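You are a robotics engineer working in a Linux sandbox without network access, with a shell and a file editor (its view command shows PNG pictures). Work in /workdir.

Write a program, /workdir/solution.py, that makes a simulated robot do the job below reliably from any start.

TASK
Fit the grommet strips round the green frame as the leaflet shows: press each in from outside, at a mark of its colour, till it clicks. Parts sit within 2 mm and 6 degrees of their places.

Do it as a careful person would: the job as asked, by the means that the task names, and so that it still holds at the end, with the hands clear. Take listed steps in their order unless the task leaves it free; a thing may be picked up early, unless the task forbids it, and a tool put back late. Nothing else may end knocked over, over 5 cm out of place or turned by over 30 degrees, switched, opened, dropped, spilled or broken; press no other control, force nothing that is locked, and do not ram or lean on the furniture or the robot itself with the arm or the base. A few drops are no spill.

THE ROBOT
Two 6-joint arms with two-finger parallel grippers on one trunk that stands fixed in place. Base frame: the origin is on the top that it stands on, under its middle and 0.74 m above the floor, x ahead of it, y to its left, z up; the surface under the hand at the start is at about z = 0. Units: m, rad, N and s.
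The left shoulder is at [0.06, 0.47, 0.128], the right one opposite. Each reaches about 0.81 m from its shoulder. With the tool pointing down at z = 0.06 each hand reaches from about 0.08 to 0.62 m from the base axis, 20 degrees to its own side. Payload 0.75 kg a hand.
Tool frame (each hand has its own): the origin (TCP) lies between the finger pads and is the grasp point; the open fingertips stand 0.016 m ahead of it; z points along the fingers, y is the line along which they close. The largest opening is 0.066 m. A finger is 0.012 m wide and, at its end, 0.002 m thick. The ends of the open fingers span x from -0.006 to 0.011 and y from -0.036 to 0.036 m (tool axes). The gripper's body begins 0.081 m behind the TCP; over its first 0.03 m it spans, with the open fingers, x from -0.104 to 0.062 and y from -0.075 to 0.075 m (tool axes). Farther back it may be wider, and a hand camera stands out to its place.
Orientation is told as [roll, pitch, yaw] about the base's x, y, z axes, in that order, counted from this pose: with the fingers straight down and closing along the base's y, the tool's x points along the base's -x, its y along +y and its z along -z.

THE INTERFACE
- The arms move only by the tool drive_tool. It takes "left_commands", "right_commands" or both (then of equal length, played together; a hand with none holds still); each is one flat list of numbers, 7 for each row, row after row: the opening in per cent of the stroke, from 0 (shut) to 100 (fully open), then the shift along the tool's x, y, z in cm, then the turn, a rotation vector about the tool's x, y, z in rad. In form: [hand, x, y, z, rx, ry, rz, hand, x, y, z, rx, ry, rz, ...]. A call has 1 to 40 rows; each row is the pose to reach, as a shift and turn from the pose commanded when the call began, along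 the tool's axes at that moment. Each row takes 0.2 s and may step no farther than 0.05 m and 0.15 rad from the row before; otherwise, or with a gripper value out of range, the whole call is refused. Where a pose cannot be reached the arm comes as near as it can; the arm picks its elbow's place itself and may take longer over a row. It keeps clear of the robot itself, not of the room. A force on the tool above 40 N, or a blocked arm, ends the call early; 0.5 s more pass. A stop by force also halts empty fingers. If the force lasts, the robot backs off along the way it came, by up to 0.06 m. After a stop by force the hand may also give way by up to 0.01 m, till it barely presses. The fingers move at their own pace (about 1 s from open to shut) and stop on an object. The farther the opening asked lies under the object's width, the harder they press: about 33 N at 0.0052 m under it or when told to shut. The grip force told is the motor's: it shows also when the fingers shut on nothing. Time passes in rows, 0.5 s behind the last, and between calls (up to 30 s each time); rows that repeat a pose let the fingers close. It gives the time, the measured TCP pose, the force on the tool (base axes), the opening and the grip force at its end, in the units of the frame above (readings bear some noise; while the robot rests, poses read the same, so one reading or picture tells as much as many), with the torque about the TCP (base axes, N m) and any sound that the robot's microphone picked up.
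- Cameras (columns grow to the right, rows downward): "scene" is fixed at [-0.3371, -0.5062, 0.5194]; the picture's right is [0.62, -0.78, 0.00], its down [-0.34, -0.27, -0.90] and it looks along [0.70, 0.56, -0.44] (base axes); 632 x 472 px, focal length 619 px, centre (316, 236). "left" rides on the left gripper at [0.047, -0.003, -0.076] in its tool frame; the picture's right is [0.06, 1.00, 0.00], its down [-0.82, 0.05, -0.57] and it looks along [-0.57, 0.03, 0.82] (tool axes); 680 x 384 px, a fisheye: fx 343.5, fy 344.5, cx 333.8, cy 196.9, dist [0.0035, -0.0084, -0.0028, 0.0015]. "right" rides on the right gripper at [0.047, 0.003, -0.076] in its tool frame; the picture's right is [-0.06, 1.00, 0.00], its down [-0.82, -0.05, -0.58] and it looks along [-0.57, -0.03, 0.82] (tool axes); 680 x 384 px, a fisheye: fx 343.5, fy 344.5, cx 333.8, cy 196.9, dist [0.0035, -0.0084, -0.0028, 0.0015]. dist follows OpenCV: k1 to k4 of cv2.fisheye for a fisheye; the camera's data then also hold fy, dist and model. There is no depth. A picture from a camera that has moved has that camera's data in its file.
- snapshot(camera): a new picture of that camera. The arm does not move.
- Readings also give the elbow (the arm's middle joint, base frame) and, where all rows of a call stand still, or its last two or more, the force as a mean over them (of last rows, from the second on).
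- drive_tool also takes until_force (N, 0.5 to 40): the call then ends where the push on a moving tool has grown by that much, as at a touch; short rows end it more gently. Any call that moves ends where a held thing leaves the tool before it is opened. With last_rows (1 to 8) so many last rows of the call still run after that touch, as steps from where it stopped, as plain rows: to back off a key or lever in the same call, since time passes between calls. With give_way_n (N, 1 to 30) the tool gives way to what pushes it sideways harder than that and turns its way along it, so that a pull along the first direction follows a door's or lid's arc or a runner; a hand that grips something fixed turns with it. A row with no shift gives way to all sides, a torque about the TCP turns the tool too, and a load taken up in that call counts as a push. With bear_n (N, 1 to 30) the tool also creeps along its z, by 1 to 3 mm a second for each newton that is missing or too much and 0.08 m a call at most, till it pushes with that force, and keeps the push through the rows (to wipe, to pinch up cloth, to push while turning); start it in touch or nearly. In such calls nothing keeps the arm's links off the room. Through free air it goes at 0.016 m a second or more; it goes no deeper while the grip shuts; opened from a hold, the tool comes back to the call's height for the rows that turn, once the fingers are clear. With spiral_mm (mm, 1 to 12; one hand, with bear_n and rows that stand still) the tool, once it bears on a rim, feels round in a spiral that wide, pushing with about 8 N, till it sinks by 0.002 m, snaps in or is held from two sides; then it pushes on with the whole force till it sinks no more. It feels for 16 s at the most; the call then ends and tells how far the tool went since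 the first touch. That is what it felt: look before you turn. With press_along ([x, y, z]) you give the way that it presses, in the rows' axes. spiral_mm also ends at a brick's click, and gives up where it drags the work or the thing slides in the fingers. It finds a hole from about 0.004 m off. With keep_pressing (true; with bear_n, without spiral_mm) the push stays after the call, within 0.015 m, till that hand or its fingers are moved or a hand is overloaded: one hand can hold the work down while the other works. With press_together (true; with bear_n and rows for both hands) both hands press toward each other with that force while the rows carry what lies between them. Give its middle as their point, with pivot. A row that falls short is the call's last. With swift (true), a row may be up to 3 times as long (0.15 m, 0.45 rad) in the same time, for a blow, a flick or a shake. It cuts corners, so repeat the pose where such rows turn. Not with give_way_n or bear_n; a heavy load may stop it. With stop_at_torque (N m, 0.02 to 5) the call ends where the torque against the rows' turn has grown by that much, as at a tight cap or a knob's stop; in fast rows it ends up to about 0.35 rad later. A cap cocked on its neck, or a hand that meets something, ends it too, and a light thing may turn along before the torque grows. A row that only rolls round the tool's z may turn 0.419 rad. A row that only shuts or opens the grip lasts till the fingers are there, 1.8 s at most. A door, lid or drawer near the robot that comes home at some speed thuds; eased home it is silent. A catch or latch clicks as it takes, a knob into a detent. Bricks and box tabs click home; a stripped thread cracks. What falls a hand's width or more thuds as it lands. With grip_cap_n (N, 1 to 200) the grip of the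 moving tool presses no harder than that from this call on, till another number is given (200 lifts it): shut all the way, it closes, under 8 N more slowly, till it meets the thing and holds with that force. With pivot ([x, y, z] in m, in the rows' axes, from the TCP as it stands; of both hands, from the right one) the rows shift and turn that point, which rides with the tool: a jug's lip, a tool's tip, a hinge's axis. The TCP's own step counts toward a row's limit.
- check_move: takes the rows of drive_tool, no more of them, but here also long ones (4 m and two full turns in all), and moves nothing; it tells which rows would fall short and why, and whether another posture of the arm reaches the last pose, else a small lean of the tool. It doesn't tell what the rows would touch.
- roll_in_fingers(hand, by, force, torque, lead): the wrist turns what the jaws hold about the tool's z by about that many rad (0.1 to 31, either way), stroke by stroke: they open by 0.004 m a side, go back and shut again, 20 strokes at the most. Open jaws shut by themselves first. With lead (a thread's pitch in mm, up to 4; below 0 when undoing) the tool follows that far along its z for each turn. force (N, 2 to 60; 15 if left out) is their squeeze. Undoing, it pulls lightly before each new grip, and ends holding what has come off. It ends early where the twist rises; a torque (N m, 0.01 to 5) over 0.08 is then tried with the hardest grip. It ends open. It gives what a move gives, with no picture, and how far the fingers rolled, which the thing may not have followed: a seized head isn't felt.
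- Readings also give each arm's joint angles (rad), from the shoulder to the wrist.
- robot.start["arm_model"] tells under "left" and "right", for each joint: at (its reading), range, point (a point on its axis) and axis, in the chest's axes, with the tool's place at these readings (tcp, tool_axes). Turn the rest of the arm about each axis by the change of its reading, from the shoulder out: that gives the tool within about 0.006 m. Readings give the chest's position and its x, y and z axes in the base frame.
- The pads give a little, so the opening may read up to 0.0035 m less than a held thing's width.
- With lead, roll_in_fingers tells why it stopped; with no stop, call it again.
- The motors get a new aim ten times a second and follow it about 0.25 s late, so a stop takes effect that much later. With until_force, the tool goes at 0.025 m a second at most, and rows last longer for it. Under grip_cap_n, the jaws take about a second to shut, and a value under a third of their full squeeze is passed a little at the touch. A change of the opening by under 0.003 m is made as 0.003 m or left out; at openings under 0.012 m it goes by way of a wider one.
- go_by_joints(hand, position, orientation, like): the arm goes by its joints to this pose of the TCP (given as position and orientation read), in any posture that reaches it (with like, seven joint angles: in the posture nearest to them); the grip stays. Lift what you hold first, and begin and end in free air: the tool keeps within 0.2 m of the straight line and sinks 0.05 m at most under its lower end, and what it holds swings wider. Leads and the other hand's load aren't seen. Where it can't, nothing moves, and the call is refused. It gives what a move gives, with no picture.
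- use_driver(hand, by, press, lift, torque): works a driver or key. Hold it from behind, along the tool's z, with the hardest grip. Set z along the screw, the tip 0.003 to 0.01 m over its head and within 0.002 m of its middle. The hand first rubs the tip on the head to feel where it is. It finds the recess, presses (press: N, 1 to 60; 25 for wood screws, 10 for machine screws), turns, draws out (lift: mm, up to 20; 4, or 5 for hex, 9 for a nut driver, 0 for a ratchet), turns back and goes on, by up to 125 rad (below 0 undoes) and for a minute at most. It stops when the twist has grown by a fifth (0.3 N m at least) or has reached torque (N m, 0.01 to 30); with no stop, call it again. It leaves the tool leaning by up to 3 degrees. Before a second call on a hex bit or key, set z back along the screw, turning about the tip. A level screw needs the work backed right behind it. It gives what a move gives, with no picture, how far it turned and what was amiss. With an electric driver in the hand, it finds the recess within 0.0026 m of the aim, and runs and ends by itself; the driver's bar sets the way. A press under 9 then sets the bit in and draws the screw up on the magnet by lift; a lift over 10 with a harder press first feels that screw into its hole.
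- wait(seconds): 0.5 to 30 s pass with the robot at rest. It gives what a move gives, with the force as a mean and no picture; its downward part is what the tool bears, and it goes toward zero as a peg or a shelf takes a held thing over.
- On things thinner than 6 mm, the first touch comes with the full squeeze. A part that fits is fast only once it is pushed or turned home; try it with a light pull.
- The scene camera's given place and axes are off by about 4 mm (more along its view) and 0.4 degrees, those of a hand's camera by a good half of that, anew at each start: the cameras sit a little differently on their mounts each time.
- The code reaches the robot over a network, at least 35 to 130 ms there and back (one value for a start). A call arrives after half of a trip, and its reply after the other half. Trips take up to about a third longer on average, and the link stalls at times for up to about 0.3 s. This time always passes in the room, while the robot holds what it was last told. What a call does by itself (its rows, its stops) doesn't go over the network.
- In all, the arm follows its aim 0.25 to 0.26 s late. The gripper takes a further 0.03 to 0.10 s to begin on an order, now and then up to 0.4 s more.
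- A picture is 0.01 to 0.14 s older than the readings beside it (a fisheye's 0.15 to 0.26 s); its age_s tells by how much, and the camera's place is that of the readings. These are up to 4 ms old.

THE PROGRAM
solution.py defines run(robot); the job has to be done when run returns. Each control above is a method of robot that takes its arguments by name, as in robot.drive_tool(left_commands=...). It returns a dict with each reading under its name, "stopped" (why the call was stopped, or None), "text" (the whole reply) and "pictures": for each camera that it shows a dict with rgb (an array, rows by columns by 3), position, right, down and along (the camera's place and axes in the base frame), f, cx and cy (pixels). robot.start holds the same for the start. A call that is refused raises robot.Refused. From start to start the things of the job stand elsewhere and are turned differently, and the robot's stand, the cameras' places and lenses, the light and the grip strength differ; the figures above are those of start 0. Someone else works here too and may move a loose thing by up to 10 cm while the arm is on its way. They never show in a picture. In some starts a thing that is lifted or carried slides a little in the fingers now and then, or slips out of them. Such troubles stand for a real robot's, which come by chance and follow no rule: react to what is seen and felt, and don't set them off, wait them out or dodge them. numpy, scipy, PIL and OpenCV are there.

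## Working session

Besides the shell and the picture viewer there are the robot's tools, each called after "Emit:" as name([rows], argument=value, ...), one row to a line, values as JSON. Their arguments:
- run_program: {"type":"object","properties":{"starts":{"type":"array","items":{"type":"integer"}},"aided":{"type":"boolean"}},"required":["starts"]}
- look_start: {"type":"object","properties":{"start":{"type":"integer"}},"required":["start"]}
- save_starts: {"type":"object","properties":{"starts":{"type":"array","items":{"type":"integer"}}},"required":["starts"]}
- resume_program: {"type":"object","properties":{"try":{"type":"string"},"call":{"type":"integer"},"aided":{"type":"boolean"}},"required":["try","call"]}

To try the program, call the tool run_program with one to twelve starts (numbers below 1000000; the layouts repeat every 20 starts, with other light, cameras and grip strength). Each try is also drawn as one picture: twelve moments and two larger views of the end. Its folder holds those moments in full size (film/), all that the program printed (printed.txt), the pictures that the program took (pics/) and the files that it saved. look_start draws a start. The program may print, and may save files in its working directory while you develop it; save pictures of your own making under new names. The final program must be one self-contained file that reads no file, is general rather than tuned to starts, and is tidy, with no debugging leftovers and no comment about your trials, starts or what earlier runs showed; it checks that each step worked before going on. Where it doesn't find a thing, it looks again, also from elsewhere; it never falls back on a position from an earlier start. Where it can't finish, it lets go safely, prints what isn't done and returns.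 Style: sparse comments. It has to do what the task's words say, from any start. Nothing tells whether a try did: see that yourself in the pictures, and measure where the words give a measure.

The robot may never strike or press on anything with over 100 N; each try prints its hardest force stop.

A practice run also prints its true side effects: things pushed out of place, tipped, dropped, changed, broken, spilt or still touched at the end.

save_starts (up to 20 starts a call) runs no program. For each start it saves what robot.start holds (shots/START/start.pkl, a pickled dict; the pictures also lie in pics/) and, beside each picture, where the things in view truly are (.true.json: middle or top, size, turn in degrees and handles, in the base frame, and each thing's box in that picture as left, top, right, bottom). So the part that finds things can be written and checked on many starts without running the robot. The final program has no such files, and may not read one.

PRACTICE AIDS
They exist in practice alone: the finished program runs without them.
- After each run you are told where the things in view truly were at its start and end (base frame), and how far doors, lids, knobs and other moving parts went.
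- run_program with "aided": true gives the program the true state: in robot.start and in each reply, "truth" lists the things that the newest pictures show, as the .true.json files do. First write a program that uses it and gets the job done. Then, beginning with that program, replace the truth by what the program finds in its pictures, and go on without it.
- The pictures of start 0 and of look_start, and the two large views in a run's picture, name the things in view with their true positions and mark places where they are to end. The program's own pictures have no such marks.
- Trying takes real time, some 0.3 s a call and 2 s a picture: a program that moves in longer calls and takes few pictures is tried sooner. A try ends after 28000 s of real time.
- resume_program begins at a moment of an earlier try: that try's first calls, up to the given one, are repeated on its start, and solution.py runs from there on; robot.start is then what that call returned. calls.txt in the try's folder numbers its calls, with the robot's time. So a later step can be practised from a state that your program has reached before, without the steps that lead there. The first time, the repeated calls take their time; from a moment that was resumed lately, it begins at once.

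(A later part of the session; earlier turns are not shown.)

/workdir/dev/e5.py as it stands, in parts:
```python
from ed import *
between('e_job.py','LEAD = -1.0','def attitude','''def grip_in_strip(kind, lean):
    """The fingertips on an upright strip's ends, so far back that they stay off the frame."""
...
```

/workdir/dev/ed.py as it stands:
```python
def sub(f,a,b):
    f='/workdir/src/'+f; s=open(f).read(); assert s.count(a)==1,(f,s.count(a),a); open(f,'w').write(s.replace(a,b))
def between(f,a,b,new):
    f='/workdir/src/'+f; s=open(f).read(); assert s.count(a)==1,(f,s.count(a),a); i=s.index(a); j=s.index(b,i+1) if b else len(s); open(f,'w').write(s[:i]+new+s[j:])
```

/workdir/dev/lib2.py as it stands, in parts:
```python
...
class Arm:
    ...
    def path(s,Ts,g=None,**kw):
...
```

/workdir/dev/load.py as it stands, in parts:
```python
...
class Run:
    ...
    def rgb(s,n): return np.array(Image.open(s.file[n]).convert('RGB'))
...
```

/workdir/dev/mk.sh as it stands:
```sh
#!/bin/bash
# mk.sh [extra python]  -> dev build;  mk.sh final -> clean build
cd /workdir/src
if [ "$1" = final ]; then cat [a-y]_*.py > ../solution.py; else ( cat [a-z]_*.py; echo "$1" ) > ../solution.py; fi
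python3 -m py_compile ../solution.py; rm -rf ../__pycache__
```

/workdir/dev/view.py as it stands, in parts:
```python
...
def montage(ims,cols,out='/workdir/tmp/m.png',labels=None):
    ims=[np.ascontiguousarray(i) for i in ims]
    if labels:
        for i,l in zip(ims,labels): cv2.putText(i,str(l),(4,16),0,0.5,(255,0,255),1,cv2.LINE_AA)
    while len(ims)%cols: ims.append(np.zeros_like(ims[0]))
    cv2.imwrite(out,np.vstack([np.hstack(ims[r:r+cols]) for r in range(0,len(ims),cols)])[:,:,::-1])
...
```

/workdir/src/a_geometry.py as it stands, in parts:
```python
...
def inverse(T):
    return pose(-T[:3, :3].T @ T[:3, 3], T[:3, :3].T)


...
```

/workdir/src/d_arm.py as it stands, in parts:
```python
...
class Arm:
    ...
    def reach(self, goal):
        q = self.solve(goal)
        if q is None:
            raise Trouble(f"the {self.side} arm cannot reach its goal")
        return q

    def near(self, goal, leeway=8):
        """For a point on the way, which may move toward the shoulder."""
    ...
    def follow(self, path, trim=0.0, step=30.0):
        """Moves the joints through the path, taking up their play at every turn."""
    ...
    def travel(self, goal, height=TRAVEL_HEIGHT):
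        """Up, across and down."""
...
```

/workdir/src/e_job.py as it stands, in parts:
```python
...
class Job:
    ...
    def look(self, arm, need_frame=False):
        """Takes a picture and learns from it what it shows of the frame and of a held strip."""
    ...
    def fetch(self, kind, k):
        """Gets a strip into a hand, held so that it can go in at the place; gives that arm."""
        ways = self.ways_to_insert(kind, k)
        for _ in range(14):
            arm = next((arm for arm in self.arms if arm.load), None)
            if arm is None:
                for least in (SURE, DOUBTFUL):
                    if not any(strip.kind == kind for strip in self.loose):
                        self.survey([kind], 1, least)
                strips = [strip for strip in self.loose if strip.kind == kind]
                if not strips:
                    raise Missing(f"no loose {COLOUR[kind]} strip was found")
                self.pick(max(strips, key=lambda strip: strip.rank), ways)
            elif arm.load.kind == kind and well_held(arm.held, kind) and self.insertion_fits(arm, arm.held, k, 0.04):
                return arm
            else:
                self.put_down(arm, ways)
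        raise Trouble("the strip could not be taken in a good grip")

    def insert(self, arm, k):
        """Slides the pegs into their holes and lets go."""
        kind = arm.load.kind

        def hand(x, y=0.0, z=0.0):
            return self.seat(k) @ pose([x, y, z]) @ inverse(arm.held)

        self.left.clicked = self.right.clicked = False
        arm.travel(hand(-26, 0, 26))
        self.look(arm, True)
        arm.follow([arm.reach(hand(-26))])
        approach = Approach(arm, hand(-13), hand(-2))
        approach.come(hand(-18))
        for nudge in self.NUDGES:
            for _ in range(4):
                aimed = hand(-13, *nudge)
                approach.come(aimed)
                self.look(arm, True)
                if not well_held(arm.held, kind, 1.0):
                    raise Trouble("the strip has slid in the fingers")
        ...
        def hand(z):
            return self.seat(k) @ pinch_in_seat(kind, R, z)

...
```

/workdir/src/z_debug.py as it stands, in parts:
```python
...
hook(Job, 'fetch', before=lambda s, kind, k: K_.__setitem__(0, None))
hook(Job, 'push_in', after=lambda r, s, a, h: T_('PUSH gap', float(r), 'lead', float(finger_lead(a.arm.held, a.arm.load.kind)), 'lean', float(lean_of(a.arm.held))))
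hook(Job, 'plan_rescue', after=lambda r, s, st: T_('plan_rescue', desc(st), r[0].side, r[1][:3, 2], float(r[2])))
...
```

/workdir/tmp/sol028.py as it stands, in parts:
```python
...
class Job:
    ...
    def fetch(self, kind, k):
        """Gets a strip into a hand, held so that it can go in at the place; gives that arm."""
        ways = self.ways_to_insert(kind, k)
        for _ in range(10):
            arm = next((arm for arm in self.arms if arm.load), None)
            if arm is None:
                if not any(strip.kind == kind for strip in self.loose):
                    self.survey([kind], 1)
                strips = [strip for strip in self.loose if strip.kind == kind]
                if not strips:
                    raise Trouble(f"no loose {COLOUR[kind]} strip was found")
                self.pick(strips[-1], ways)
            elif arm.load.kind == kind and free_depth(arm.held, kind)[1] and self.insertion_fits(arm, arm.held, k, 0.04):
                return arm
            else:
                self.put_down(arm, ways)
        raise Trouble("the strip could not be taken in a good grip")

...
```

```bash
cd /workdir; for r in 033_start1 033_start6; do grep -E "=====|INSERT|PUSH|TROUBLE|grip . 0.00 -> (1[0-3]|[0-9])\.|heard|DONE|FAILED" runs/$r/trace.txt | grep -v "could not be taken" | sed 's/  */ /g; s/ frame \[.*//; s/!! heard.*/SNAP/; s/grip . 0.00 -> /w/' | awk '{ $1=""; t=$2; $2=""; if ($3=="=====") printf "\n%s",t; printf "%s", $0}' | sed 's/  */ /g; s/PUSH gap/P/g; s/lead //g; s/lean //g; s/INSERT//g; s/=====//'; done
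```

```text
56.8  black 23  left 23 P 1.87 -2.28 0.24 SNAP w12.60 DONE 23
169.5  black 29 FAILED 29
1649.8  black 35  right 35 P 10.17 -0.49 -0.16 P 10.17 -0.41 -0.15 P 2.52 -0.06 -0.14 SNAP w12.60 DONE 35
1725.7  black -35  right -35 P 8.61 -0.95 -0.15 P 9.66 -0.85 -0.15 P 2.26 -0.74 -0.14 SNAP w12.60 DONE -35
1803.5  black -29  right -29 P 2.50 -0.64 -0.15 SNAP w12.60 DONE -29
1862.5  black -23  right -23 P 10.24 -1.21 -0.15 P 8.71 -1.42 -0.15 P 9.96 -1.39 -0.15 P 10.55 -1.24 -0.14 P 10.42 -1.12 -0.15 P 11.23 -1.22 -0.14 P 10.32 -1.36 -0.15 P 1.99 -1.39 -0.15 SNAP w12.60 DONE -23
2003.9  yellow 17.50  left 17.50 P 2.65 -1.34 -0.08 SNAP w12.60 DONE 17.50
2126.2  yellow 12.50  left 12.50 P 2.57 0.56 -0.15 SNAP w11.50 DONE 12.50
2229.1  yellow -17.50  left -17.50 TROUBLE look the frame is not seen where it was  left -17.50 P 2.15 0.24 -0.16 SNAP w11.80 DONE -17.50
2376.2  yellow -12.50  left -12.50 P 1.71 -0.29 -0.15 SNAP w11.50 DONE -12.50
2474.1  red 8  left 8 P 2.54 -0.62 -0.13 SNAP w11.10 DONE 8
2582.9  red 4  left 4 P 10.30 0.84 -0.10 P 10.03 -0.56 -0.17 P 2.72 -0.66 -0.16 SNAP w11.50 DONE 4
2730.7  red -8  left -8 P 2.17 -0.86 -0.14 SNAP w11.50 DONE -8
2826.7  red -4  left -4 P 2.21 -0.75 -0.14 SNAP w11.10 DONE -4
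58.9  black 23 FAILED 23
1653.6  black 29  right 29 P 1.82 -0.68 -0.15 SNAP w12.60 DONE 29
1737.4  black 35  right 35 P 1.62 -2.19 -0.16 SNAP w12.60 DONE 35
1800.0  black -35  right -35 P 1.15 -0.81 -0.15 SNAP w12.60 DONE -35
1864.3  black -29  right -29 P 2.00 -0.80 -0.14 SNAP w12.60 DONE -29
1935.2  black -23  right -23 P 2.37 -1.43 -0.15 SNAP w12.60 DONE -23
2001.2  yellow 17.50 FAILED 17.50
3723.8  yellow 12.50  left 12.50 P 1.14 -0.63 -0.04 SNAP w11.50 DONE 12.50
3805.5  yellow -17.50  right -17.50 P 2.07 -1.42 -0.16 SNAP w11.50 DONE -17.50
3879.9  yellow -12.50  left -12.50 P 1.96 0.13 -0.14 SNAP w11.80 DONE -12.50
3993.6  red 8  left 8 P 1.21 0.02 -0.15 SNAP w11.10 DONE 8
4122.0  red 4  left 4 P 1.45 -0.69 -0.14 SNAP w11.10 DONE 4
4243.1  red -8  left -8 P 2.01 -0.73 -0.15 SNAP w11.30 DONE -8
4353.7  red -4  left -4 P 8.24 -0.37 -0.14 P 1.57 -0.74 -0.15 SNAP w11.10 DONE -4
```

```bash
cd /workdir; grep -n -B14 -A8 "frame is not seen" runs/033_start1/trace.txt | sed 's/  */ /g; s/\[ /[/g' | cut -c1-150
```

```text
1277-1170 2256.0 come [1.77 -0.73 -1.51] trim [-3 -8 7 16 -10 -4]
1278-1171 2257.8 advance [0.9 1.1 2.93] F [-0.2 0.5 7.3]
1279-1172 2259.6 grip r 40.66 -> 39.20
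1280-1173 2261.0 PICK
1281-1173 2261.0 plan_grip y[185 -35 5] 0/-0:2.00 ('left', -0.15)
1282-1176 2274.8 come [-0.21 1.12 -2.42] trim [-4 -7 3 9 -7 -2]
1283-1177 2274.8 spot [1.86 0.72 0.61 -0.17 0.55 -0.72] 0.41
1284-1178 2278.3 come [1.54 -0.7 -1.06] trim [-2 -9 4 10 -4 -1]
1285-1179 2281.9 come [-0.83 0.23 0.15] trim [-2 -8 3 9 -4 -1]
1286-1180 2283.5 advance [0.63 0.01 -0.55] F [0. -1.9 3.1]
1287-1181 2285.3 grip l 0.00 -> 25.50
1288-1183 2286.7 held [-4.9 -0. -2.23] lean -0.14 lead 0.57 d [0.57 0.01 -0.32 0.05 -0.86 0.11] 234.00 0.88
1289-1183 2286.7 INSERT left -17.50
1290-1185 2291.0 held [-4.35 -0.05 -3.1 ] lean -0.13 lead 1.40 d [-0.58 0.03 0.91 0.17 -0.53 -0.19] 216.00 0.80
1291:1185 2291.0 TROUBLE look the frame is not seen where it was
1292-1185 2291.0 ways [('l', -0.15), ('l', -0.25), ('l', -0.05), ('l', 0.05)]
1293-1185 2291.0 CLEAR_HANDS
1294-1187 2294.0 grip l 0.00 -> 25.50
1295-1187 2294.0 PUT_DOWN
1296-1187 2294.0 relay [185. -35.] 0.00
1297-1189 2298.5 held [-4.85 0. -2.3 ] lean -0.13 lead 0.69 d [0.51 -0.04 -0.81 -0.11 0.15 0.13] 240.00 0.89
1298-1190 2301.6 come [0.21 1.37 -3.2 ] trim [-4 -4 -5 12 2 -2]
1299-1191 2303.5 advance [1.3 -1.2 2.26] F [-0.3 -1.6 7.8]
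```

```bash
cd /workdir; awk '/===== black -23/,/===== yellow 17.5/' runs/033_start1/trace.txt | grep -E "REL|PUSH|press|advance|held|frame" | sed 's/  */ /g; s/\[ /[/g' | cut -c1-150 | head -70
```

```text
 984 1862.5 ===== black -23 frame [341.1 95.58 0.25]
 989 1875.8 advance [-0.02 -0.03 0.54] F [-0.9 0.9 3.3]
 992 1879.0 held [-5.92 0.09 -2.13] lean -0.14 lead -1.12 d [0.2 -0.11 0.05 0.04 -0.45 -0.21] 234.00 0.94
 994 1884.3 held [-5.94 0.1 -2.06] lean -0.14 lead -1.11 d [0. -0. -0.04 -0.07 -0.3 0.04] 225.00 0.90
 994 1884.3 frame r True [0.5 0.45 -0.08 0.06 0.01 -0.05] 70.00 0.95 m2 0
 998 1890.7 held [-5.96 0.09 -2.04] lean -0.15 lead -1.21 d [0.04 -0.01 -0.07 0.03 0.49 -0.1 ] 246.00 0.99
 998 1890.7 frame r True [0.24 0.1 0.47 0.08 -0.05 -0.08] 84.00 0.99 m2 0
 998 1890.7 REL tips [-13.57 0.03 -0.94] [-0.15 0.51 0.13] TRUE [-12.2 -1.1 -2. ] yaw 0 tilt 89
 999 1892.1 advance [-4.24 1.02 -0.08] F [-4.8 -12.1 0.3]
1000 1893.5 press 0 0 x -10.26 [1.15 -0.26] F [1.7 8.5 7.1]
1000 1893.5 PUSH gap 10.24 lead -1.21 lean -0.15
1003 1899.3 held [-5.98 0.09 -2. ] lean -0.15 lead -1.24 d [0.02 -0. -0.04 -0. 0. -0. ] 246.00 0.99
1003 1899.3 frame r True [-0.02 -0.06 -0.1 -0.01 0.02 -0.03] 94.00 0.95 m2 0
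1003 1899.3 REL tips [-13.26 0.56 -0.93] [-0.09 0.13 0.11] TRUE [-12. -0.1 -2. ] yaw 0 tilt 90
1005 1902.3 held [-6.03 0.08 -1.92] lean -0.15 lead -1.33 d [0.06 0.02 -0.1 -0.06 0.21 -0.03] 249.00 1.00
1005 1902.3 frame r True [0.05 0.11 0.28 0.02 -0.01 0. ] 91.00 0.92 m2 0
1005 1902.3 REL tips [-12.9 -0.58 -1. ] [-0.12 0.28 -0.03] TRUE [-11.3 -1.3 -2. ] yaw 0 tilt 90
1007 1905.2 held [-6.11 0.08 -1.82] lean -0.15 lead -1.42 d [0.07 -0. -0.1 0.02 -0.03 0.03] 240.00 0.96
1007 1905.2 frame r True [-0.08 -0.09 0.06 -0.01 0. -0. ] 67.00 0.93 m2 0
1007 1905.2 REL tips [-12.63 0.08 0.76] [0.03 0. -0.13] TRUE [-12.2 -1.1 0. ] yaw 0 tilt 90
1008 1906.6 advance [-2.96 0.68 0.02] F [-5.9 -16.1 -1.8]
1009 1908.6 press 5 0 x -8.89 [0.54 -0.09] F [-8.4 -6.4 2.3]
1010 1909.8 press 5 0.70 x -8.80 [0.52 0.01] F [-7.7 -5.5 2.8]
1011 1911.0 press 5 -0.70 x -8.70 [0.49 0.01] F [-7.8 -3.6 3.9]
1012 1913.2 press 0 0 x -8.78 [0.52 0.12] F [-1.9 -3.4 3.7]
1012 1913.2 PUSH gap 8.71 lead -1.42 lean -0.15
1015 1919.0 held [-6.09 0.1 -1.84] lean -0.15 lead -1.39 d [-0.02 -0.02 0.02 0.11 -0.09 0.08] 249.00 1.00
1015 1919.0 frame r True [0.01 -0.02 0.09 0. -0. -0.01] 64.00 0.93 m2 0
1015 1919.0 REL tips [-12.82 0.79 0.61] [0.12 -0.22 0.06] TRUE [-12. -0.1 0. ] yaw 0 tilt 90
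1016 1920.4 advance [-3.96 1.02 0.1 ] F [-4.7 -16.6 -1. ]
1017 1921.6 press 0 0 x -9.93 [1.11 -0.41] F [1.1 4.6 4.4]
1017 1921.6 PUSH gap 9.96 lead -1.39 lean -0.15
1020 1927.4 held [-6.01 0.09 -1.91] lean -0.14 lead -1.24 d [-0.1 0.01 0.11 -0.04 -0.36 -0.06] 246.00 0.99
1020 1927.4 frame r True [0.37 -0.19 -0.36 -0.04 0.1 -0.03] 100.00 0.98 m2 3
1020 1927.4 REL tips [-13.71 0.04 -1.02] [0.05 -0.46 0.2 ] TRUE [-12.2 -1.1 -2. ] yaw 0 tilt 90
1021 1928.8 advance [-4.55 1.44 0.02] F [-7.4 -15.6 -1.9]
1022 1930.2 press 0 0 x -10.52 [1.53 0.02] F [0.3 2.7 5. ]
1022 1930.2 PUSH gap 10.55 lead -1.24 lean -0.14
1025 1936.1 held [-5.88 0.09 -2.11] lean -0.15 lead -1.12 d [-0.12 -0. 0.17 0.11 0.3 -0.01] 225.00 0.90
1025 1936.1 frame r True [-0.37 0.42 0.39 0.08 -0.02 -0.01] 63.00 0.97 m2 1
1025 1936.1 REL tips [-12.36 0.59 1.56] [0.01 0.44 -0.1 ] TRUE [-11. -0.4 1. ] yaw 0 tilt 90
1026 1937.6 advance [-4.42 0.98 0.72] F [-6. -15.5 -1. ]
1027 1939.0 press 0 0 x -10.39 [1.07 0.62] F [-0.5 1. 4.1]
1027 1939.0 PUSH gap 10.42 lead -1.12 lean -0.15
1030 1944.8 held [-5.99 0.09 -1.95] lean -0.14 lead -1.22 d [0.1 -0. -0.14 -0.1 -0.3 -0.01] 246.00 0.99
1030 1944.8 frame r True [0.32 -0.04 -0.04 -0. -0.05 -0.01] 103.00 0.97 m2 0
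1030 1944.8 REL tips [-13.15 0.09 -1.99] [-0.15 -0.22 -0.09] TRUE [-12.2 -1.1 -3. ] yaw 0 tilt 90
1031 1946.1 advance [-5.23 1.49 -0.49] F [-6.5 -14.8 -0.8]
1032 1947.5 press 0 0 x -11.01 [1.64 -2.5 ] F [2. 8.7 2.5]
1032 1947.5 PUSH gap 11.23 lead -1.22 lean -0.14
1035 1953.2 held [-6.05 0.11 -1.87] lean -0.15 lead -1.36 d [0.07 -0.02 -0.13 0.02 0.49 -0. ] 246.00 0.99
1035 1953.2 frame r True [-0.22 -0.24 -0. -0.01 0.01 -0.01] 78.00 0.97 m2 0
1035 1953.2 REL tips [-12.67 0.04 -0.45] [0.01 0.57 0.1 ] TRUE [-12.2 -1.1 -1. ] yaw 0 tilt 90
1036 1954.5 advance [-4.32 0.52 0.15] F [-6.3 -17.7 -0.7]
1037 1956.0 press 0 0 x -10.36 [0.64 -0.74] F [0.4 5.4 4.4]
1037 1956.0 PUSH gap 10.32 lead -1.36 lean -0.15
1040 1961.7 held [-6.08 0.1 -1.83] lean -0.15 lead -1.39 d [0.02 0. -0.03 0.01 -0.09 0.01] 243.00 0.98
1040 1961.7 frame r True [-0.36 0.08 -0.1 -0. 0.02 -0. ] 73.00 0.95 m2 0
1040 1961.7 REL tips [-13.48 -0.24 0.47] [0.02 -0.08 -0.04] TRUE [-12.2 -1.1 0. ] yaw 0 tilt 90
1041 1963.1 advance [-0.88 0.62 0.43] F [-4.9 -13.7 -1.7]
1042 1964.9 press 2 0 x -1.99 [0.58 0.49] F [-7.6 -15.5 -1.2]
1043 1966.5 press 0 0 x -2.04 [0.82 0.48] F [-1.4 -4.8 2.7]
1043 1966.5 PUSH gap 1.99 lead -1.39 lean -0.15
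1048 1978.3 frame r True [-0.13 0.04 0.4 0.07 -0. 0.05] 56.00 0.86 m2 0
1053 1994.5 advance [-0.59 0.6 -0.68] F [-0.2 -0.2 3.5]
1056 2003.9 ===== yellow 17.50 frame [341.67 95.68 0.15]
```

```bash
cd /workdir; cat dev/t34.py; python3 dev/t34.py 033_start1 1185
```

```text
from load import *
r=Run(sys.argv[1]); ims=[]; extra=float(os.environ.get('SL',0)) if (os:=__import__('os')) else 0
for n in map(int,sys.argv[2:]):
    e=r.of('frame',n)[0]; guess,prior,entered,load_,w=e[11]; tip=e[7]; p=r.pic(n); p.mask_fingers(tip,w)
    hidden=np.zeros_like(p.fingers)
    for kind,k in entered: p.draw_strip(hidden,guess@RING.seat(k)@pose(-X),kind)
    if load_: p.draw_strip(hidden,tip@load_[1],load_[0])
    hidden=cv2.dilate(hidden,np.ones((7,7)))|p.fingers; t0=time.time()
    fit=frame_fit(p,hidden,guess,prior+spread(extra,extra,0,0,0,extra/250),extra>0)
    if fit is None: print(n,None); fit=Fit(p,guess,prior,lambda T,reach:frame_edges(p,hidden,T,reach),(5,3,2))
    m=frame_edges(p,hidden,fit.pose,2); ns=(m[4]==6).sum()
    print(n,fit.support,round(fit.share,2),deg(fit.change),'spots',m[3][len(m[3])-2*ns:],'%.1fs'%(time.time()-t0))
    ims.append(dots(p,fit.pose,m,4,(255,130,425,235),.7))
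montage(ims,2,labels=sys.argv[2:])Traceback (most recent call last):
  File "/workdir/dev/t34.py", line 4, in <module>
    e=r.of('frame',n)[0]; guess,prior,entered,load_,w=e[11]; tip=e[7]; p=r.pic(n); p.mask_fingers(tip,w)
      ~~~~~~~~~~~~~~~^^^
IndexError: list index out of range
```

View /workdir/tmp/m.png

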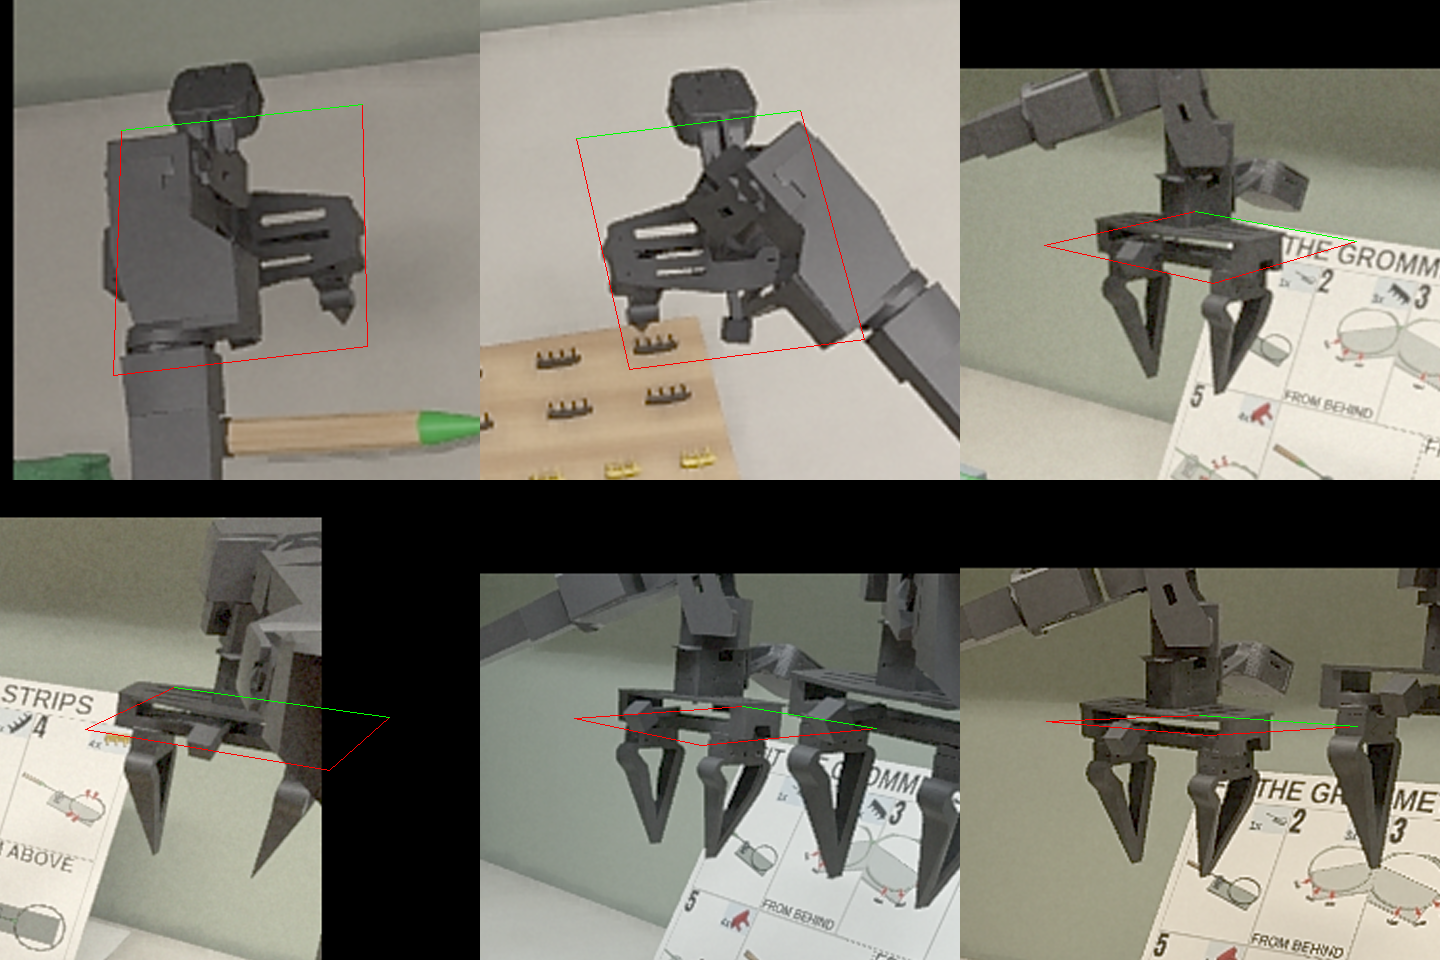

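```bash
cd /workdir; python3 - <<'E'
exec(open('dev/load.py').read())
r=Run('033_start1'); ns=[n for n in r.file if 1184<n<1215]; print(ns)
montage([r.rgb(1185),r.rgb(ns[-3])],2)
E
sed -n '1300,1330p' runs/033_start1/trace.txt | grep -E "frame|INSERT" | cut -c1-130
```

```text
[1185, 1189, 1195, 1198, 1204, 1206, 1210]
1195 2311.9   frame l True [-0.37 -0.75  0.46 -0.06 -0.05  0.53] 72.00 0.97 m2 0
1204 2331.9  INSERT left -17.50
1206 2336.2    frame l True [ 0.7  -0.05 -0.27 -0.01  0.07  0.13] 13.00 1.00 m2 0
1210 2341.6    frame l True [ 0.65  0.58  0.09  0.   -0.07  0.01] 55.00 1.00 m2 1
1219 2358.8     frame l True [ 0.92 -0.19  0.24  0.03 -0.11 -0.08] 70.00 0.90 m2 1
```

View /workdir/tmp/m.png

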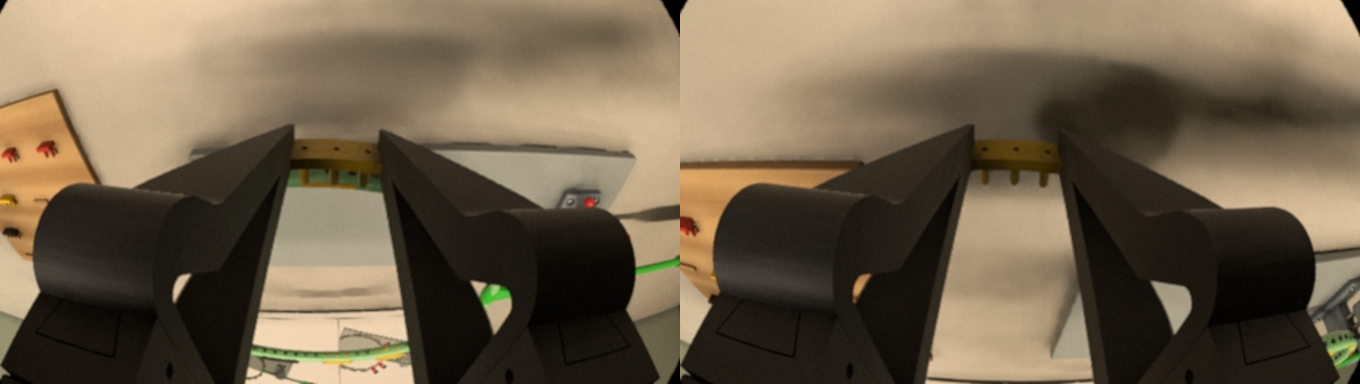

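```bash
cd /workdir; python3 - <<'E'
import sys; sys.path.insert(0,'dev')
from ed import *
sub('e_job.py','''        arm.travel(hand(-26, 0, 26))
        self.look(arm, True)
        arm.follow([arm.reach(hand(-26))])
''','''        eye = inverse(arm.tip_in_camera @ arm.held)[:3, 3]
        arm.travel(hand(22 + 34 * eye[0] / eye[2], 0, 34))
        self.look(arm, True)
        arm.follow([arm.near(hand(-24, 0, 26)), arm.reach(hand(-26))])
''')
sub('e_job.py','''        for _ in range(14):
            arm = next(''','''        for _ in range(10):
            arm = next(''')
E
dev/mk.sh ""
```

```text
(no output)
```

Emit:
run_program(starts=[7,19,6,4], aided=true)

```text
start 7: the program ran to its end; ended at 3255 s after 652 calls; force stops 0; side effects: none; picture: runs/034_start7/film.png
truly, at the start (base frame, m): frame jig middle [0.275, 0.276, 0.049], turned -97.0 degrees; short grommet strip middle [0.208, -0.313, 0.013], turned -90.0 degrees; short grommet strip middle [0.208, -0.251, 0.013], turned -90.0 degrees; medium grommet strip middle [0.266, -0.313, 0.013], turned -90.0 degrees; medium grommet strip middle [0.266, -0.251, 0.013], turned -90.0 degrees; long grommet strip middle [0.323, -0.302, 0.013], turned -90.0 degrees; long grommet strip middle [0.323, -0.22, 0.013], turned -90.0 degrees; long grommet strip middle [0.323, -0.138, 0.013], turned -90.0 degrees; long grommet strip middle [0.368, -0.302, 0.013], turned -90.0 degrees; long grommet strip middle [0.368, -0.22, 0.013], turned -90.0 degrees; long grommet strip middle [0.368, -0.138, 0.013], turned -90.0 degrees; medium grommet strip middle [0.266, -0.189, 0.013], turned -90.0 degrees; medium grommet strip middle [0.266, -0.127, 0.013], turned -90.0 degrees; short grommet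 strip middle [0.208, -0.189, 0.013], turned -90.0 degrees; short grommet strip middle [0.208, -0.127, 0.013], turned -90.0 degrees; grommet leaflet middle [0.556, 0.069, 0.133], turned -91.0 degrees
truly, at the end (base frame, m): frame jig middle [0.275, 0.276, 0.049], turned -97.0 degrees; short grommet strip middle [0.193, 0.168, 0.085], turned -144.0 degrees; short grommet strip middle [0.227, 0.184, 0.085], turned -166.0 degrees; medium grommet strip middle [0.266, -0.313, 0.013], turned -90.0 degrees; medium grommet strip middle [0.266, -0.251, 0.013], turned -90.0 degrees; long grommet strip middle [0.347, 0.017, 0.085], turned 69.0 degrees; long grommet strip middle [0.316, -0.029, 0.085], turned 42.0 degrees; long grommet strip middle [0.165, -0.011, 0.085], turned -55.0 degrees; long grommet strip middle [0.146, 0.041, 0.085], turned -83.0 degrees; long grommet strip middle [0.209, -0.046, 0.085], turned -22.0 degrees; long grommet strip middle [0.265, -0.053, 0.085], turned 8.0 degrees; medium grommet strip middle [0.266, -0.189, 0.013], turned -90.0 degrees; medium grommet strip middle [0.164, 0.137, 0.085], turned -121.0 degrees; short grommet strip middle [0.301, 0.176, 0.085], turned 153.0 degrees; short grommet strip middle [0.33, 0.152, 0.085], turned 130.0 degrees; grommet strip board middle [0.275, -0.22, 0.006], turned -90.0 degrees
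The black strip for hole -29: the frame is not seen where it was.
The yellow strip for hole 17.5: the left arm cannot reach its goal.
The yellow strip for hole 17.5: there is no free spot to put the strip down.
The yellow strip for hole 17.5: there is no free spot to put the strip down.
The yellow strip for hole 17.5: there is no free spot to put the strip down.
The yellow strip for hole 17.5: there is no free spot to put the strip down.
The yellow strip for hole 17.5: there is no free spot to put the strip down.
The yellow strip for hole 17.5: there is no free spot to put the strip down.
The yellow strip for hole 17.5: there is no free spot to put the strip down.
The yellow strip for hole 12.5: there is no free spot to put the strip down.
The yellow strip for hole 12.5: there is no free spot to put the strip down.
The yellow strip for hole 12.5: there is no free spot to put the strip down.
The yellow strip for hole 12.5: there is no free spot to put the strip down.
The yellow strip for hole 12.5: there is no free spot to put the strip down.
The yellow strip for hole 12.5: there is no free spot to put the strip down.
The yellow strip for hole 12.5: there is no free spot to put the strip down.
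The yellow strip for hole 12.5: there is no free spot to put the strip down.
The yellow strip for hole -17.5: there is no free spot to put the strip down.
The yellow strip for hole -17.5: there is no free spot to put the strip down.
The yellow strip for hole -17.5: there is no free spot to put the strip down.
The yellow strip for hole -17.5: there is no free spot to put the strip down.
The yellow strip for hole -17.5: there is no free spot to put the strip down.
The yellow strip for hole -17.5: there is no free spot to put the strip down.
The yellow strip for hole -17.5: there is no free spot to put the strip down.
The yellow strip for hole -17.5: there is no free spot to put the strip down.
The yellow strip for hole -12.5: the frame is not seen where it was.
The yellow strip for hole -12.5: the strip is not seen between the fingers.
Not done: the yellow strip at hole 17.5.
Not done: the yellow strip at hole 12.5.
Not done: the yellow strip at hole -17.5.
calls 652 sim 3255.1 real 3690 cpu 2277 done 11 troubles 102

start 19: the program ran to its end; ended at 2562 s after 970 calls; force stops 0; side effects: none; picture: runs/034_start19/film.png
truly, at the start (base frame, m): frame jig middle [0.29, 0.259, 0.049], turned -90.0 degrees; short grommet strip middle [0.208, -0.363, 0.013], turned -90.0 degrees; short grommet strip middle [0.208, -0.301, 0.013], turned -90.0 degrees; medium grommet strip middle [0.266, -0.363, 0.013], turned -90.0 degrees; medium grommet strip middle [0.266, -0.301, 0.013], turned -90.0 degrees; long grommet strip middle [0.323, -0.352, 0.013], turned -90.0 degrees; long grommet strip middle [0.323, -0.27, 0.013], turned -90.0 degrees; long grommet strip middle [0.323, -0.188, 0.013], turned -90.0 degrees; long grommet strip middle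 [0.368, -0.352, 0.013], turned -90.0 degrees; long grommet strip middle [0.368, -0.27, 0.013], turned -90.0 degrees; long grommet strip middle [0.368, -0.188, 0.013], turned -90.0 degrees; medium grommet strip middle [0.266, -0.239, 0.013], turned -90.0 degrees; medium grommet strip middle [0.266, -0.177, 0.013], turned -90.0 degrees; short grommet strip middle [0.208, -0.239, 0.013], turned -90.0 degrees; short grommet strip middle [0.208, -0.177, 0.013], turned -90.0 degrees; grommet strip board middle [0.275, -0.27, 0.006], turned -90.0 degrees
truly, at the end (base frame, m): frame jig middle [0.29, 0.259, 0.049], turned -90.0 degrees; short grommet strip middle [0.253, 0.162, 0.085], turned -160.0 degrees; short grommet strip middle [0.221, 0.142, 0.085], turned -137.0 degrees; medium grommet strip middle [0.184, 0.062, 0.085], turned -95.0 degrees; medium grommet strip middle [0.384, 0.107, 0.085], turned 115.0 degrees; long grommet strip middle [0.318, -0.069, 0.085], turned 15.0 degrees; long grommet strip middle [0.323, -0.27, 0.013], turned -90.0 degrees; long grommet strip middle [0.365, -0.04, 0.085], turned 48.0 degrees; long grommet strip middle [0.188, 0.01, 0.085], turned -76.0 degrees; long grommet strip middle [0.262, -0.069, 0.085], turned -15.0 degrees; long grommet strip middle [0.214, -0.04, 0.085], turned -48.0 degrees; medium grommet strip middle [0.395, 0.062, 0.085], turned 95.0 degrees; medium grommet strip middle [0.196, 0.107, 0.085], turned -115.0 degrees; short grommet strip middle [0.327, 0.162, 0.085], turned 159.0 degrees; grommet strip board middle [0.275, -0.27, 0.006], turned -90.0 degrees; grommet leaflet middle [0.565, -0.009, 0.133], turned -92.0 degrees
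The black strip for hole 23: the frame is not seen where it was.
The black strip for hole 23: the strip could not be taken in a good grip.
The black strip for hole 23: the strip could not be taken in a good grip.
The black strip for hole 23: the strip could not be taken in a good grip.
The black strip for hole 23: the strip could not be taken in a good grip.
The black strip for hole 23: the strip could not be taken in a good grip.
The black strip for hole 23: the strip could not be taken in a good grip.
The black strip for hole 23: the strip could not be taken in a good grip.
The black strip for hole 29: the frame is not seen where it was.
Not done: the black strip at hole 23.
calls 970 sim 2562.2 real 1188 cpu 90 done 13 troubles 9

start 6: the program ran to its end; ended at 3142 s after 1202 calls; force stops 0; side effects: none; picture: runs/034_start6/film.png
truly, at the start (base frame, m): frame jig middle [0.36, 0.246, 0.049], turned -95.0 degrees; short grommet strip middle [0.255, -0.364, 0.013], turned -89.0 degrees; short grommet strip middle [0.254, -0.302, 0.013], turned -89.0 degrees; medium grommet strip middle [0.313, -0.363, 0.013], turned -89.0 degrees; medium grommet strip middle [0.312, -0.301, 0.013], turned -89.0 degrees; long grommet strip middle [0.37, -0.351, 0.013], turned -89.0 degrees; long grommet strip middle [0.369, -0.269, 0.013], turned -89.0 degrees; long grommet strip middle [0.367, -0.187, 0.013], turned -89.0 degrees; long grommet strip middle [0.415, -0.35, 0.013], turned -89.0 degrees; long grommet strip middle [0.414, -0.268, 0.013], turned -89.0 degrees; long grommet strip middle [0.412, -0.186, 0.013], turned -89.0 degrees; medium grommet strip middle [0.311, -0.239, 0.013], turned -89.0 degrees; medium grommet strip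 middle [0.31, -0.177, 0.013], turned -89.0 degrees; short grommet strip middle [0.253, -0.24, 0.013], turned -89.0 degrees; short grommet strip middle [0.252, -0.178, 0.013], turned -89.0 degrees; grommet strip board middle [0.321, -0.27, 0.006], turned -89.0 degrees
truly, at the end (base frame, m): frame jig middle [0.36, 0.246, 0.049], turned -95.0 degrees; short grommet strip middle [0.315, 0.153, 0.085], turned -164.0 degrees; short grommet strip middle [0.282, 0.136, 0.085], turned -142.0 degrees; medium grommet strip middle [0.239, 0.059, 0.085], turned -99.0 degrees; medium grommet strip middle [0.441, 0.088, 0.085], turned 110.0 degrees; long grommet strip middle [0.239, 0.007, 0.085], turned -81.0 degrees; long grommet strip middle [0.26, -0.045, 0.085], turned -53.0 degrees; long grommet strip middle [0.305, -0.078, 0.085], turned -20.0 degrees; long grommet strip middle [0.415, -0.35, 0.013], turned -89.0 degrees; long grommet strip middle [0.411, -0.057, 0.085], turned 44.0 degrees; long grommet strip middle [0.361, -0.083, 0.085], turned 10.0 degrees; medium grommet strip middle [0.254, 0.103, 0.085], turned -119.0 degrees; medium grommet strip middle [0.449, 0.041, 0.085], turned 90.0 degrees; short grommet strip middle [0.389, 0.147, 0.085], turned 155.0 degrees; grommet strip board middle [0.321, -0.27, 0.006], turned -89.0 degrees
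The black strip for hole 23: the strip could not be taken in a good grip.
The black strip for hole 23: the strip could not be taken in a good grip.
The black strip for hole 23: the strip could not be taken in a good grip.
The black strip for hole 23: the strip could not be taken in a good grip.
The black strip for hole 23: the strip could not be taken in a good grip.
The black strip for hole 23: the strip could not be taken in a good grip.
The black strip for hole 23: the strip could not be taken in a good grip.
The black strip for hole 23: the strip could not be taken in a good grip.
Not done: the black strip at hole 23.
calls 1202 sim 3141.8 real 1406 cpu 81 done 13 troubles 8

start 4: the program ran to its end; ended at 3276 s after 1349 calls; force stops 0; side effects: none; picture: runs/034_start4/film.png
truly, at the start (base frame, m): frame jig middle [0.34, 0.259, 0.049], turned -90.0 degrees; short grommet strip middle [0.258, -0.363, 0.013], turned -90.0 degrees; short grommet strip middle [0.258, -0.301, 0.013], turned -90.0 degrees; medium grommet strip middle [0.316, -0.363, 0.013], turned -90.0 degrees; medium grommet strip middle [0.316, -0.301, 0.013], turned -90.0 degrees; long grommet strip middle [0.373, -0.352, 0.013], turned -90.0 degrees; long grommet strip middle [0.373, -0.27, 0.013], turned -90.0 degrees; long grommet strip middle [0.373, -0.188, 0.013], turned -90.0 degrees; long grommet strip middle [0.418, -0.352, 0.013], turned -90.0 degrees; long grommet strip middle [0.418, -0.27, 0.013], turned -90.0 degrees; long grommet strip middle [0.418, -0.188, 0.013], turned -90.0 degrees; medium grommet strip middle [0.316, -0.239, 0.013], turned -90.0 degrees; medium grommet strip middle [0.316, -0.177, 0.013], turned -90.0 degrees; short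 grommet strip middle [0.258, -0.239, 0.013], turned -90.0 degrees; short grommet strip middle [0.258, -0.177, 0.013], turned -90.0 degrees; grommet strip board middle [0.325, -0.27, 0.006], turned -90.0 degrees
truly, at the end (base frame, m): frame jig middle [0.34, 0.259, 0.049], turned -90.0 degrees; short grommet strip middle [0.303, 0.162, 0.085], turned -160.0 degrees; short grommet strip middle [0.409, 0.142, 0.085], turned 137.0 degrees; medium grommet strip middle [0.246, 0.107, 0.085], turned -115.0 degrees; medium grommet strip middle [0.235, 0.062, 0.085], turned -95.0 degrees; long grommet strip middle [0.264, -0.04, 0.085], turned -48.0 degrees; long grommet strip middle [0.416, -0.04, 0.085], turned 48.0 degrees; long grommet strip middle [0.368, -0.069, 0.085], turned 15.0 degrees; long grommet strip middle [0.418, -0.352, 0.013], turned -90.0 degrees; long grommet strip middle [0.312, -0.069, 0.085], turned -15.0 degrees; long grommet strip middle [0.239, 0.01, 0.085], turned -76.0 degrees; medium grommet strip middle [0.445, 0.062, 0.085], turned 95.0 degrees; short grommet strip middle [0.271, 0.142, 0.085], turned -137.0 degrees; short grommet strip middle [0.377, 0.162, 0.085], turned 159.0 degrees; grommet strip board middle [0.325, -0.27, 0.006], turned -90.0 degrees; grommet leaflet middle [0.603, -0.033, 0.133], turned -86.0 degrees
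The black strip for hole 23: the strip could not be taken in a good grip.
The black strip for hole 23: the strip could not be taken in a good grip.
The black strip for hole 23: the strip could not be taken in a good grip.
The black strip for hole 23: the strip could not be taken in a good grip.
The black strip for hole 23: the strip could not be taken in a good grip.
The black strip for hole 23: the strip could not be taken in a good grip.
The black strip for hole 23: the strip could not be taken in a good grip.
The black strip for hole 23: the strip could not be taken in a good grip.
The black strip for hole 35: stopped in row 3 (right hand): the held thing left the tool; the commanded pose is now the measured one.
The black strip for hole 35: the frame is not seen where it was.
Not done: the black strip at hole 23.
calls 1349 sim 3275.9 real 1557 cpu 113 done 13 troubles 10
```

```bash
cd /workdir; for s in 19 6 4; do awk '/===== black 23/,/===== black 29/' runs/034_start$s/trace.txt | grep -Ev ' come |frame . True|PICK|grip . [1-9]' | sed 's/  */ /g; s/\[ /[/g' | cut -c1-140 | head -27; echo; done
```

```text
 24 54.6 ===== black 23 frame [287.54 47.2 -0.5 ]
 24 54.6 ways [('r', 0.43), ('r', 0.5), ('l', 0.22), ('r', 0.57)]
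 24 54.6 plan_grip b[315 -189 12] -0/1:0.94 ('right', 0.43)
 27 62.5 spot [0.32 0. 2.27 -0.06 -0.63 -0.41] 0.70
 29 67.5 advance [0.31 0.15 -0.08] F [-0.6 0.3 2.3]
 30 69.5 grip r 0.00 -> 34.80
 32 70.9 held [-11.8 0.15 -0.81] lean 0.46 lead -0.49 d [-0.44 -0.13 -0.34 -0.18 -1.16 0.07] 291.00 0.98
 32 70.9 INSERT right 23
 35 79.2 held [-11.93 0.14 -0.14] lean 0.49 lead -0.75 d [0.13 0.01 -0.29 0.07 -1.82 0.02] 363.00 1.00
 39 85.2 held [-11.92 0.18 -0.1 ] lean 0.48 lead -0.87 d [-0.01 -0.01 -0.1 0.05 0.25 0.11] 363.00 1.00
 39 85.2 frame r False [2.99 -1.71 -0.06 -0.01 -0.01 0.07] 9.00 0.20 m2 1
 39 85.2 TROUBLE look the frame is not seen where it was
 39 85.2 ways [('r', 0.43), ('r', 0.5), ('l', 0.22), ('r', 0.57)]
 39 85.2 CLEAR_HANDS
 41 89.1 grip r 0.00 -> 34.80
 41 89.1 PUT_DOWN
 41 89.1 relay [164. -88.] -150.00
 43 95.0 held [-11.8 0.12 -0.69] lean 0.48 lead -0.08 d [-0.12 0.05 0.6 0.35 -0.04 -0.01] 324.00 0.89
 45 98.9 advance [0.85 -0.15 1.38] F [0. -0.5 6.7]
 47 102.1 FIND_FRAME
 51 114.6 ways [('r', 0.43), ('r', 0.5), ('l', 0.22), ('r', 0.57)]
 51 114.6 plan_grip b[164 -88 5] -150/-0:2.00 ('right', 0.43)
 56 130.2 spot False 0.74
 56 130.2 SEARCH_ROUND
 58 137.6 strips 2 b[362 -189 12] -1/0:0.94 b[164 -87 5] -150/-0:0.92
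 58 137.6 plan_grip b[164 -87 5] -150/-0:1.42 ('right', 0.43)
 61 147.7 spot False 0.70

 24 58.2 ===== black 23 frame [344.84 36.57 -4.61]
 24 58.2 ways [('l', 0.5), ('l', 0.57)]
 24 58.2 plan_grip b[414 -267 13] 1/0:0.92 ('right', -0.16)
 27 66.6 spot [-0.62 -0.26 1.77 0.16 -0.62 0.27] 0.52
 29 71.0 advance [0.27 -0.47 0.18] F [1.1 1.3 3. ]
 30 73.0 grip r 0.00 -> 34.90
 32 74.5 held [-5.54 0.03 -1.98] lean -0.15 lead -0.84 d [0.39 -0.04 -0.25 0.1 -0.34 -0.11] 240.00 0.96
 32 74.5 PUT_DOWN
 32 74.5 relay [164. -88.] 120.00
 34 81.9 held [-5.56 0.05 -1.94] lean -0.15 lead -0.87 d [0.02 -0.01 -0.04 -0.11 0.02 0.03] 249.00 1.00
 36 86.4 advance [-0.66 0.42 3.05] F [-0.2 -1.1 6.5]
 38 90.3 plan_grip b[164 -88 5] 120/-0:2.00 ('left', 0.5)
 43 109.6 spot False 0.05
 43 109.6 SEARCH_ROUND
 46 118.8 strips 1 b[218 -116 7] 116/0:0.75
 46 118.8 plan_grip b[218 -116 7] 116/0:1.25 ('right', -0.16)
 50 133.1 spot [-0.29 -1.41 -0.91 -0.26 -0.46 -0.58] 1.00
 52 137.5 advance [0.64 0.41 -0.46] F [1.1 0.8 3.8]
 53 139.4 grip r 0.00 -> 34.90
 55 140.8 held [-5.65 -0.03 -2.22] lean -0.15 lead -0.92 d [0.41 0. -0.18 -0.36 -0.19 -0.39] 249.00 1.00
 55 140.8 PUT_DOWN
 55 140.8 relay [164. -88.] 120.00
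 57 145.1 held [-5.67 0.02 -2.21] lean -0.15 lead -0.92 d [0.01 -0.03 -0. 0.16 -0.06 0.27] 249.00 1.00
 59 149.4 advance [0.99 2.41 2.64] F [1.4 -0.1 10. ]
 61 153.1 plan_grip b[164 -88 5] 120/-0:2.00 ('left', 0.5)
 66 172.3 spot False 0.64
 66 172.3 SEARCH_ROUND

 22 47.8 ===== black 23 frame [343.57 45.16 -0.48]
 22 47.8 ways [('l', 0.43), ('l', 0.5), ('l', 0.57)]
 22 47.8 plan_grip b[371 -273 11] -1/-0:0.92 ('right', -0.15)
 25 53.9 spot [-1.12 0.1 3. -0.3 0.24 -0.04] 0.55
 27 58.0 advance [-0.74 0.69 1.25] F [0.9 -0.8 4.5]
 28 59.0 advance [-1.41 0.56 -1.44] F [-1.1 -0.2 1.7]
 29 60.7 grip r 0.00 -> 35.00
 31 62.0 held [-7.76 0.08 -3.68] lean -0.15 lead -2.67 d [0.21 -0.08 -0.18 0.3 0.27 0.12] 234.00 0.94
 31 62.0 PUT_DOWN
 31 62.0 relay [164. -70.] 120.00
 33 69.3 held [-7.71 0.06 -3.73] lean -0.14 lead -2.53 d [-0.08 0.01 0.11 0. -0.45 -0.06] 249.00 1.00
 35 73.4 advance [1.51 0.69 2.93] F [0.7 0.8 11.2]
 37 77.4 plan_grip b[164 -70 5] 120/-0:2.00 ('left', 0.43)
 42 96.1 spot False 0.18
 42 96.1 SEARCH_ROUND
 45 105.1 strips 2 b[166 -70 7] 120/-0:0.89 b[375 -363 11] -2/0:0.91
 45 105.1 plan_grip b[166 -70 7] 120/-0:1.39 ('left', 0.43)
 49 116.0 spot False 0.19
 49 116.0 SEARCH_ROUND
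 52 124.7 strips 2 b[167 -71 7] 120/0:0.88 b[375 -363 11] -1/0:0.91
 52 124.7 plan_grip b[167 -71 7] 120/0:1.38 ('left', 0.43)
 56 136.0 spot False 0.22
 56 136.0 SEARCH_ROUND
 59 144.9 strips 2 b[167 -70 7] 120/0:0.88 b[378 -363 11] -2/0:0.91
 59 144.9 plan_grip b[167 -70 7] 120/0:1.38 ('left', 0.43)
 63 156.6 spot False 0.25
 63 156.6 SEARCH_ROUND
```

```bash
cd /workdir; python3 - <<'E'
exec(open('dev/load.py').read())
ims=[]
for s,ns in ((19,(27,35,39,56)),(6,(66,)),(4,(42,))):
    r=Run('034_start%d'%s); ims+=[(255*(r.rgb(n)/255)**.7).astype(np.uint8) for n in ns]
montage(ims,2)
E
```

```text
(no output)
```

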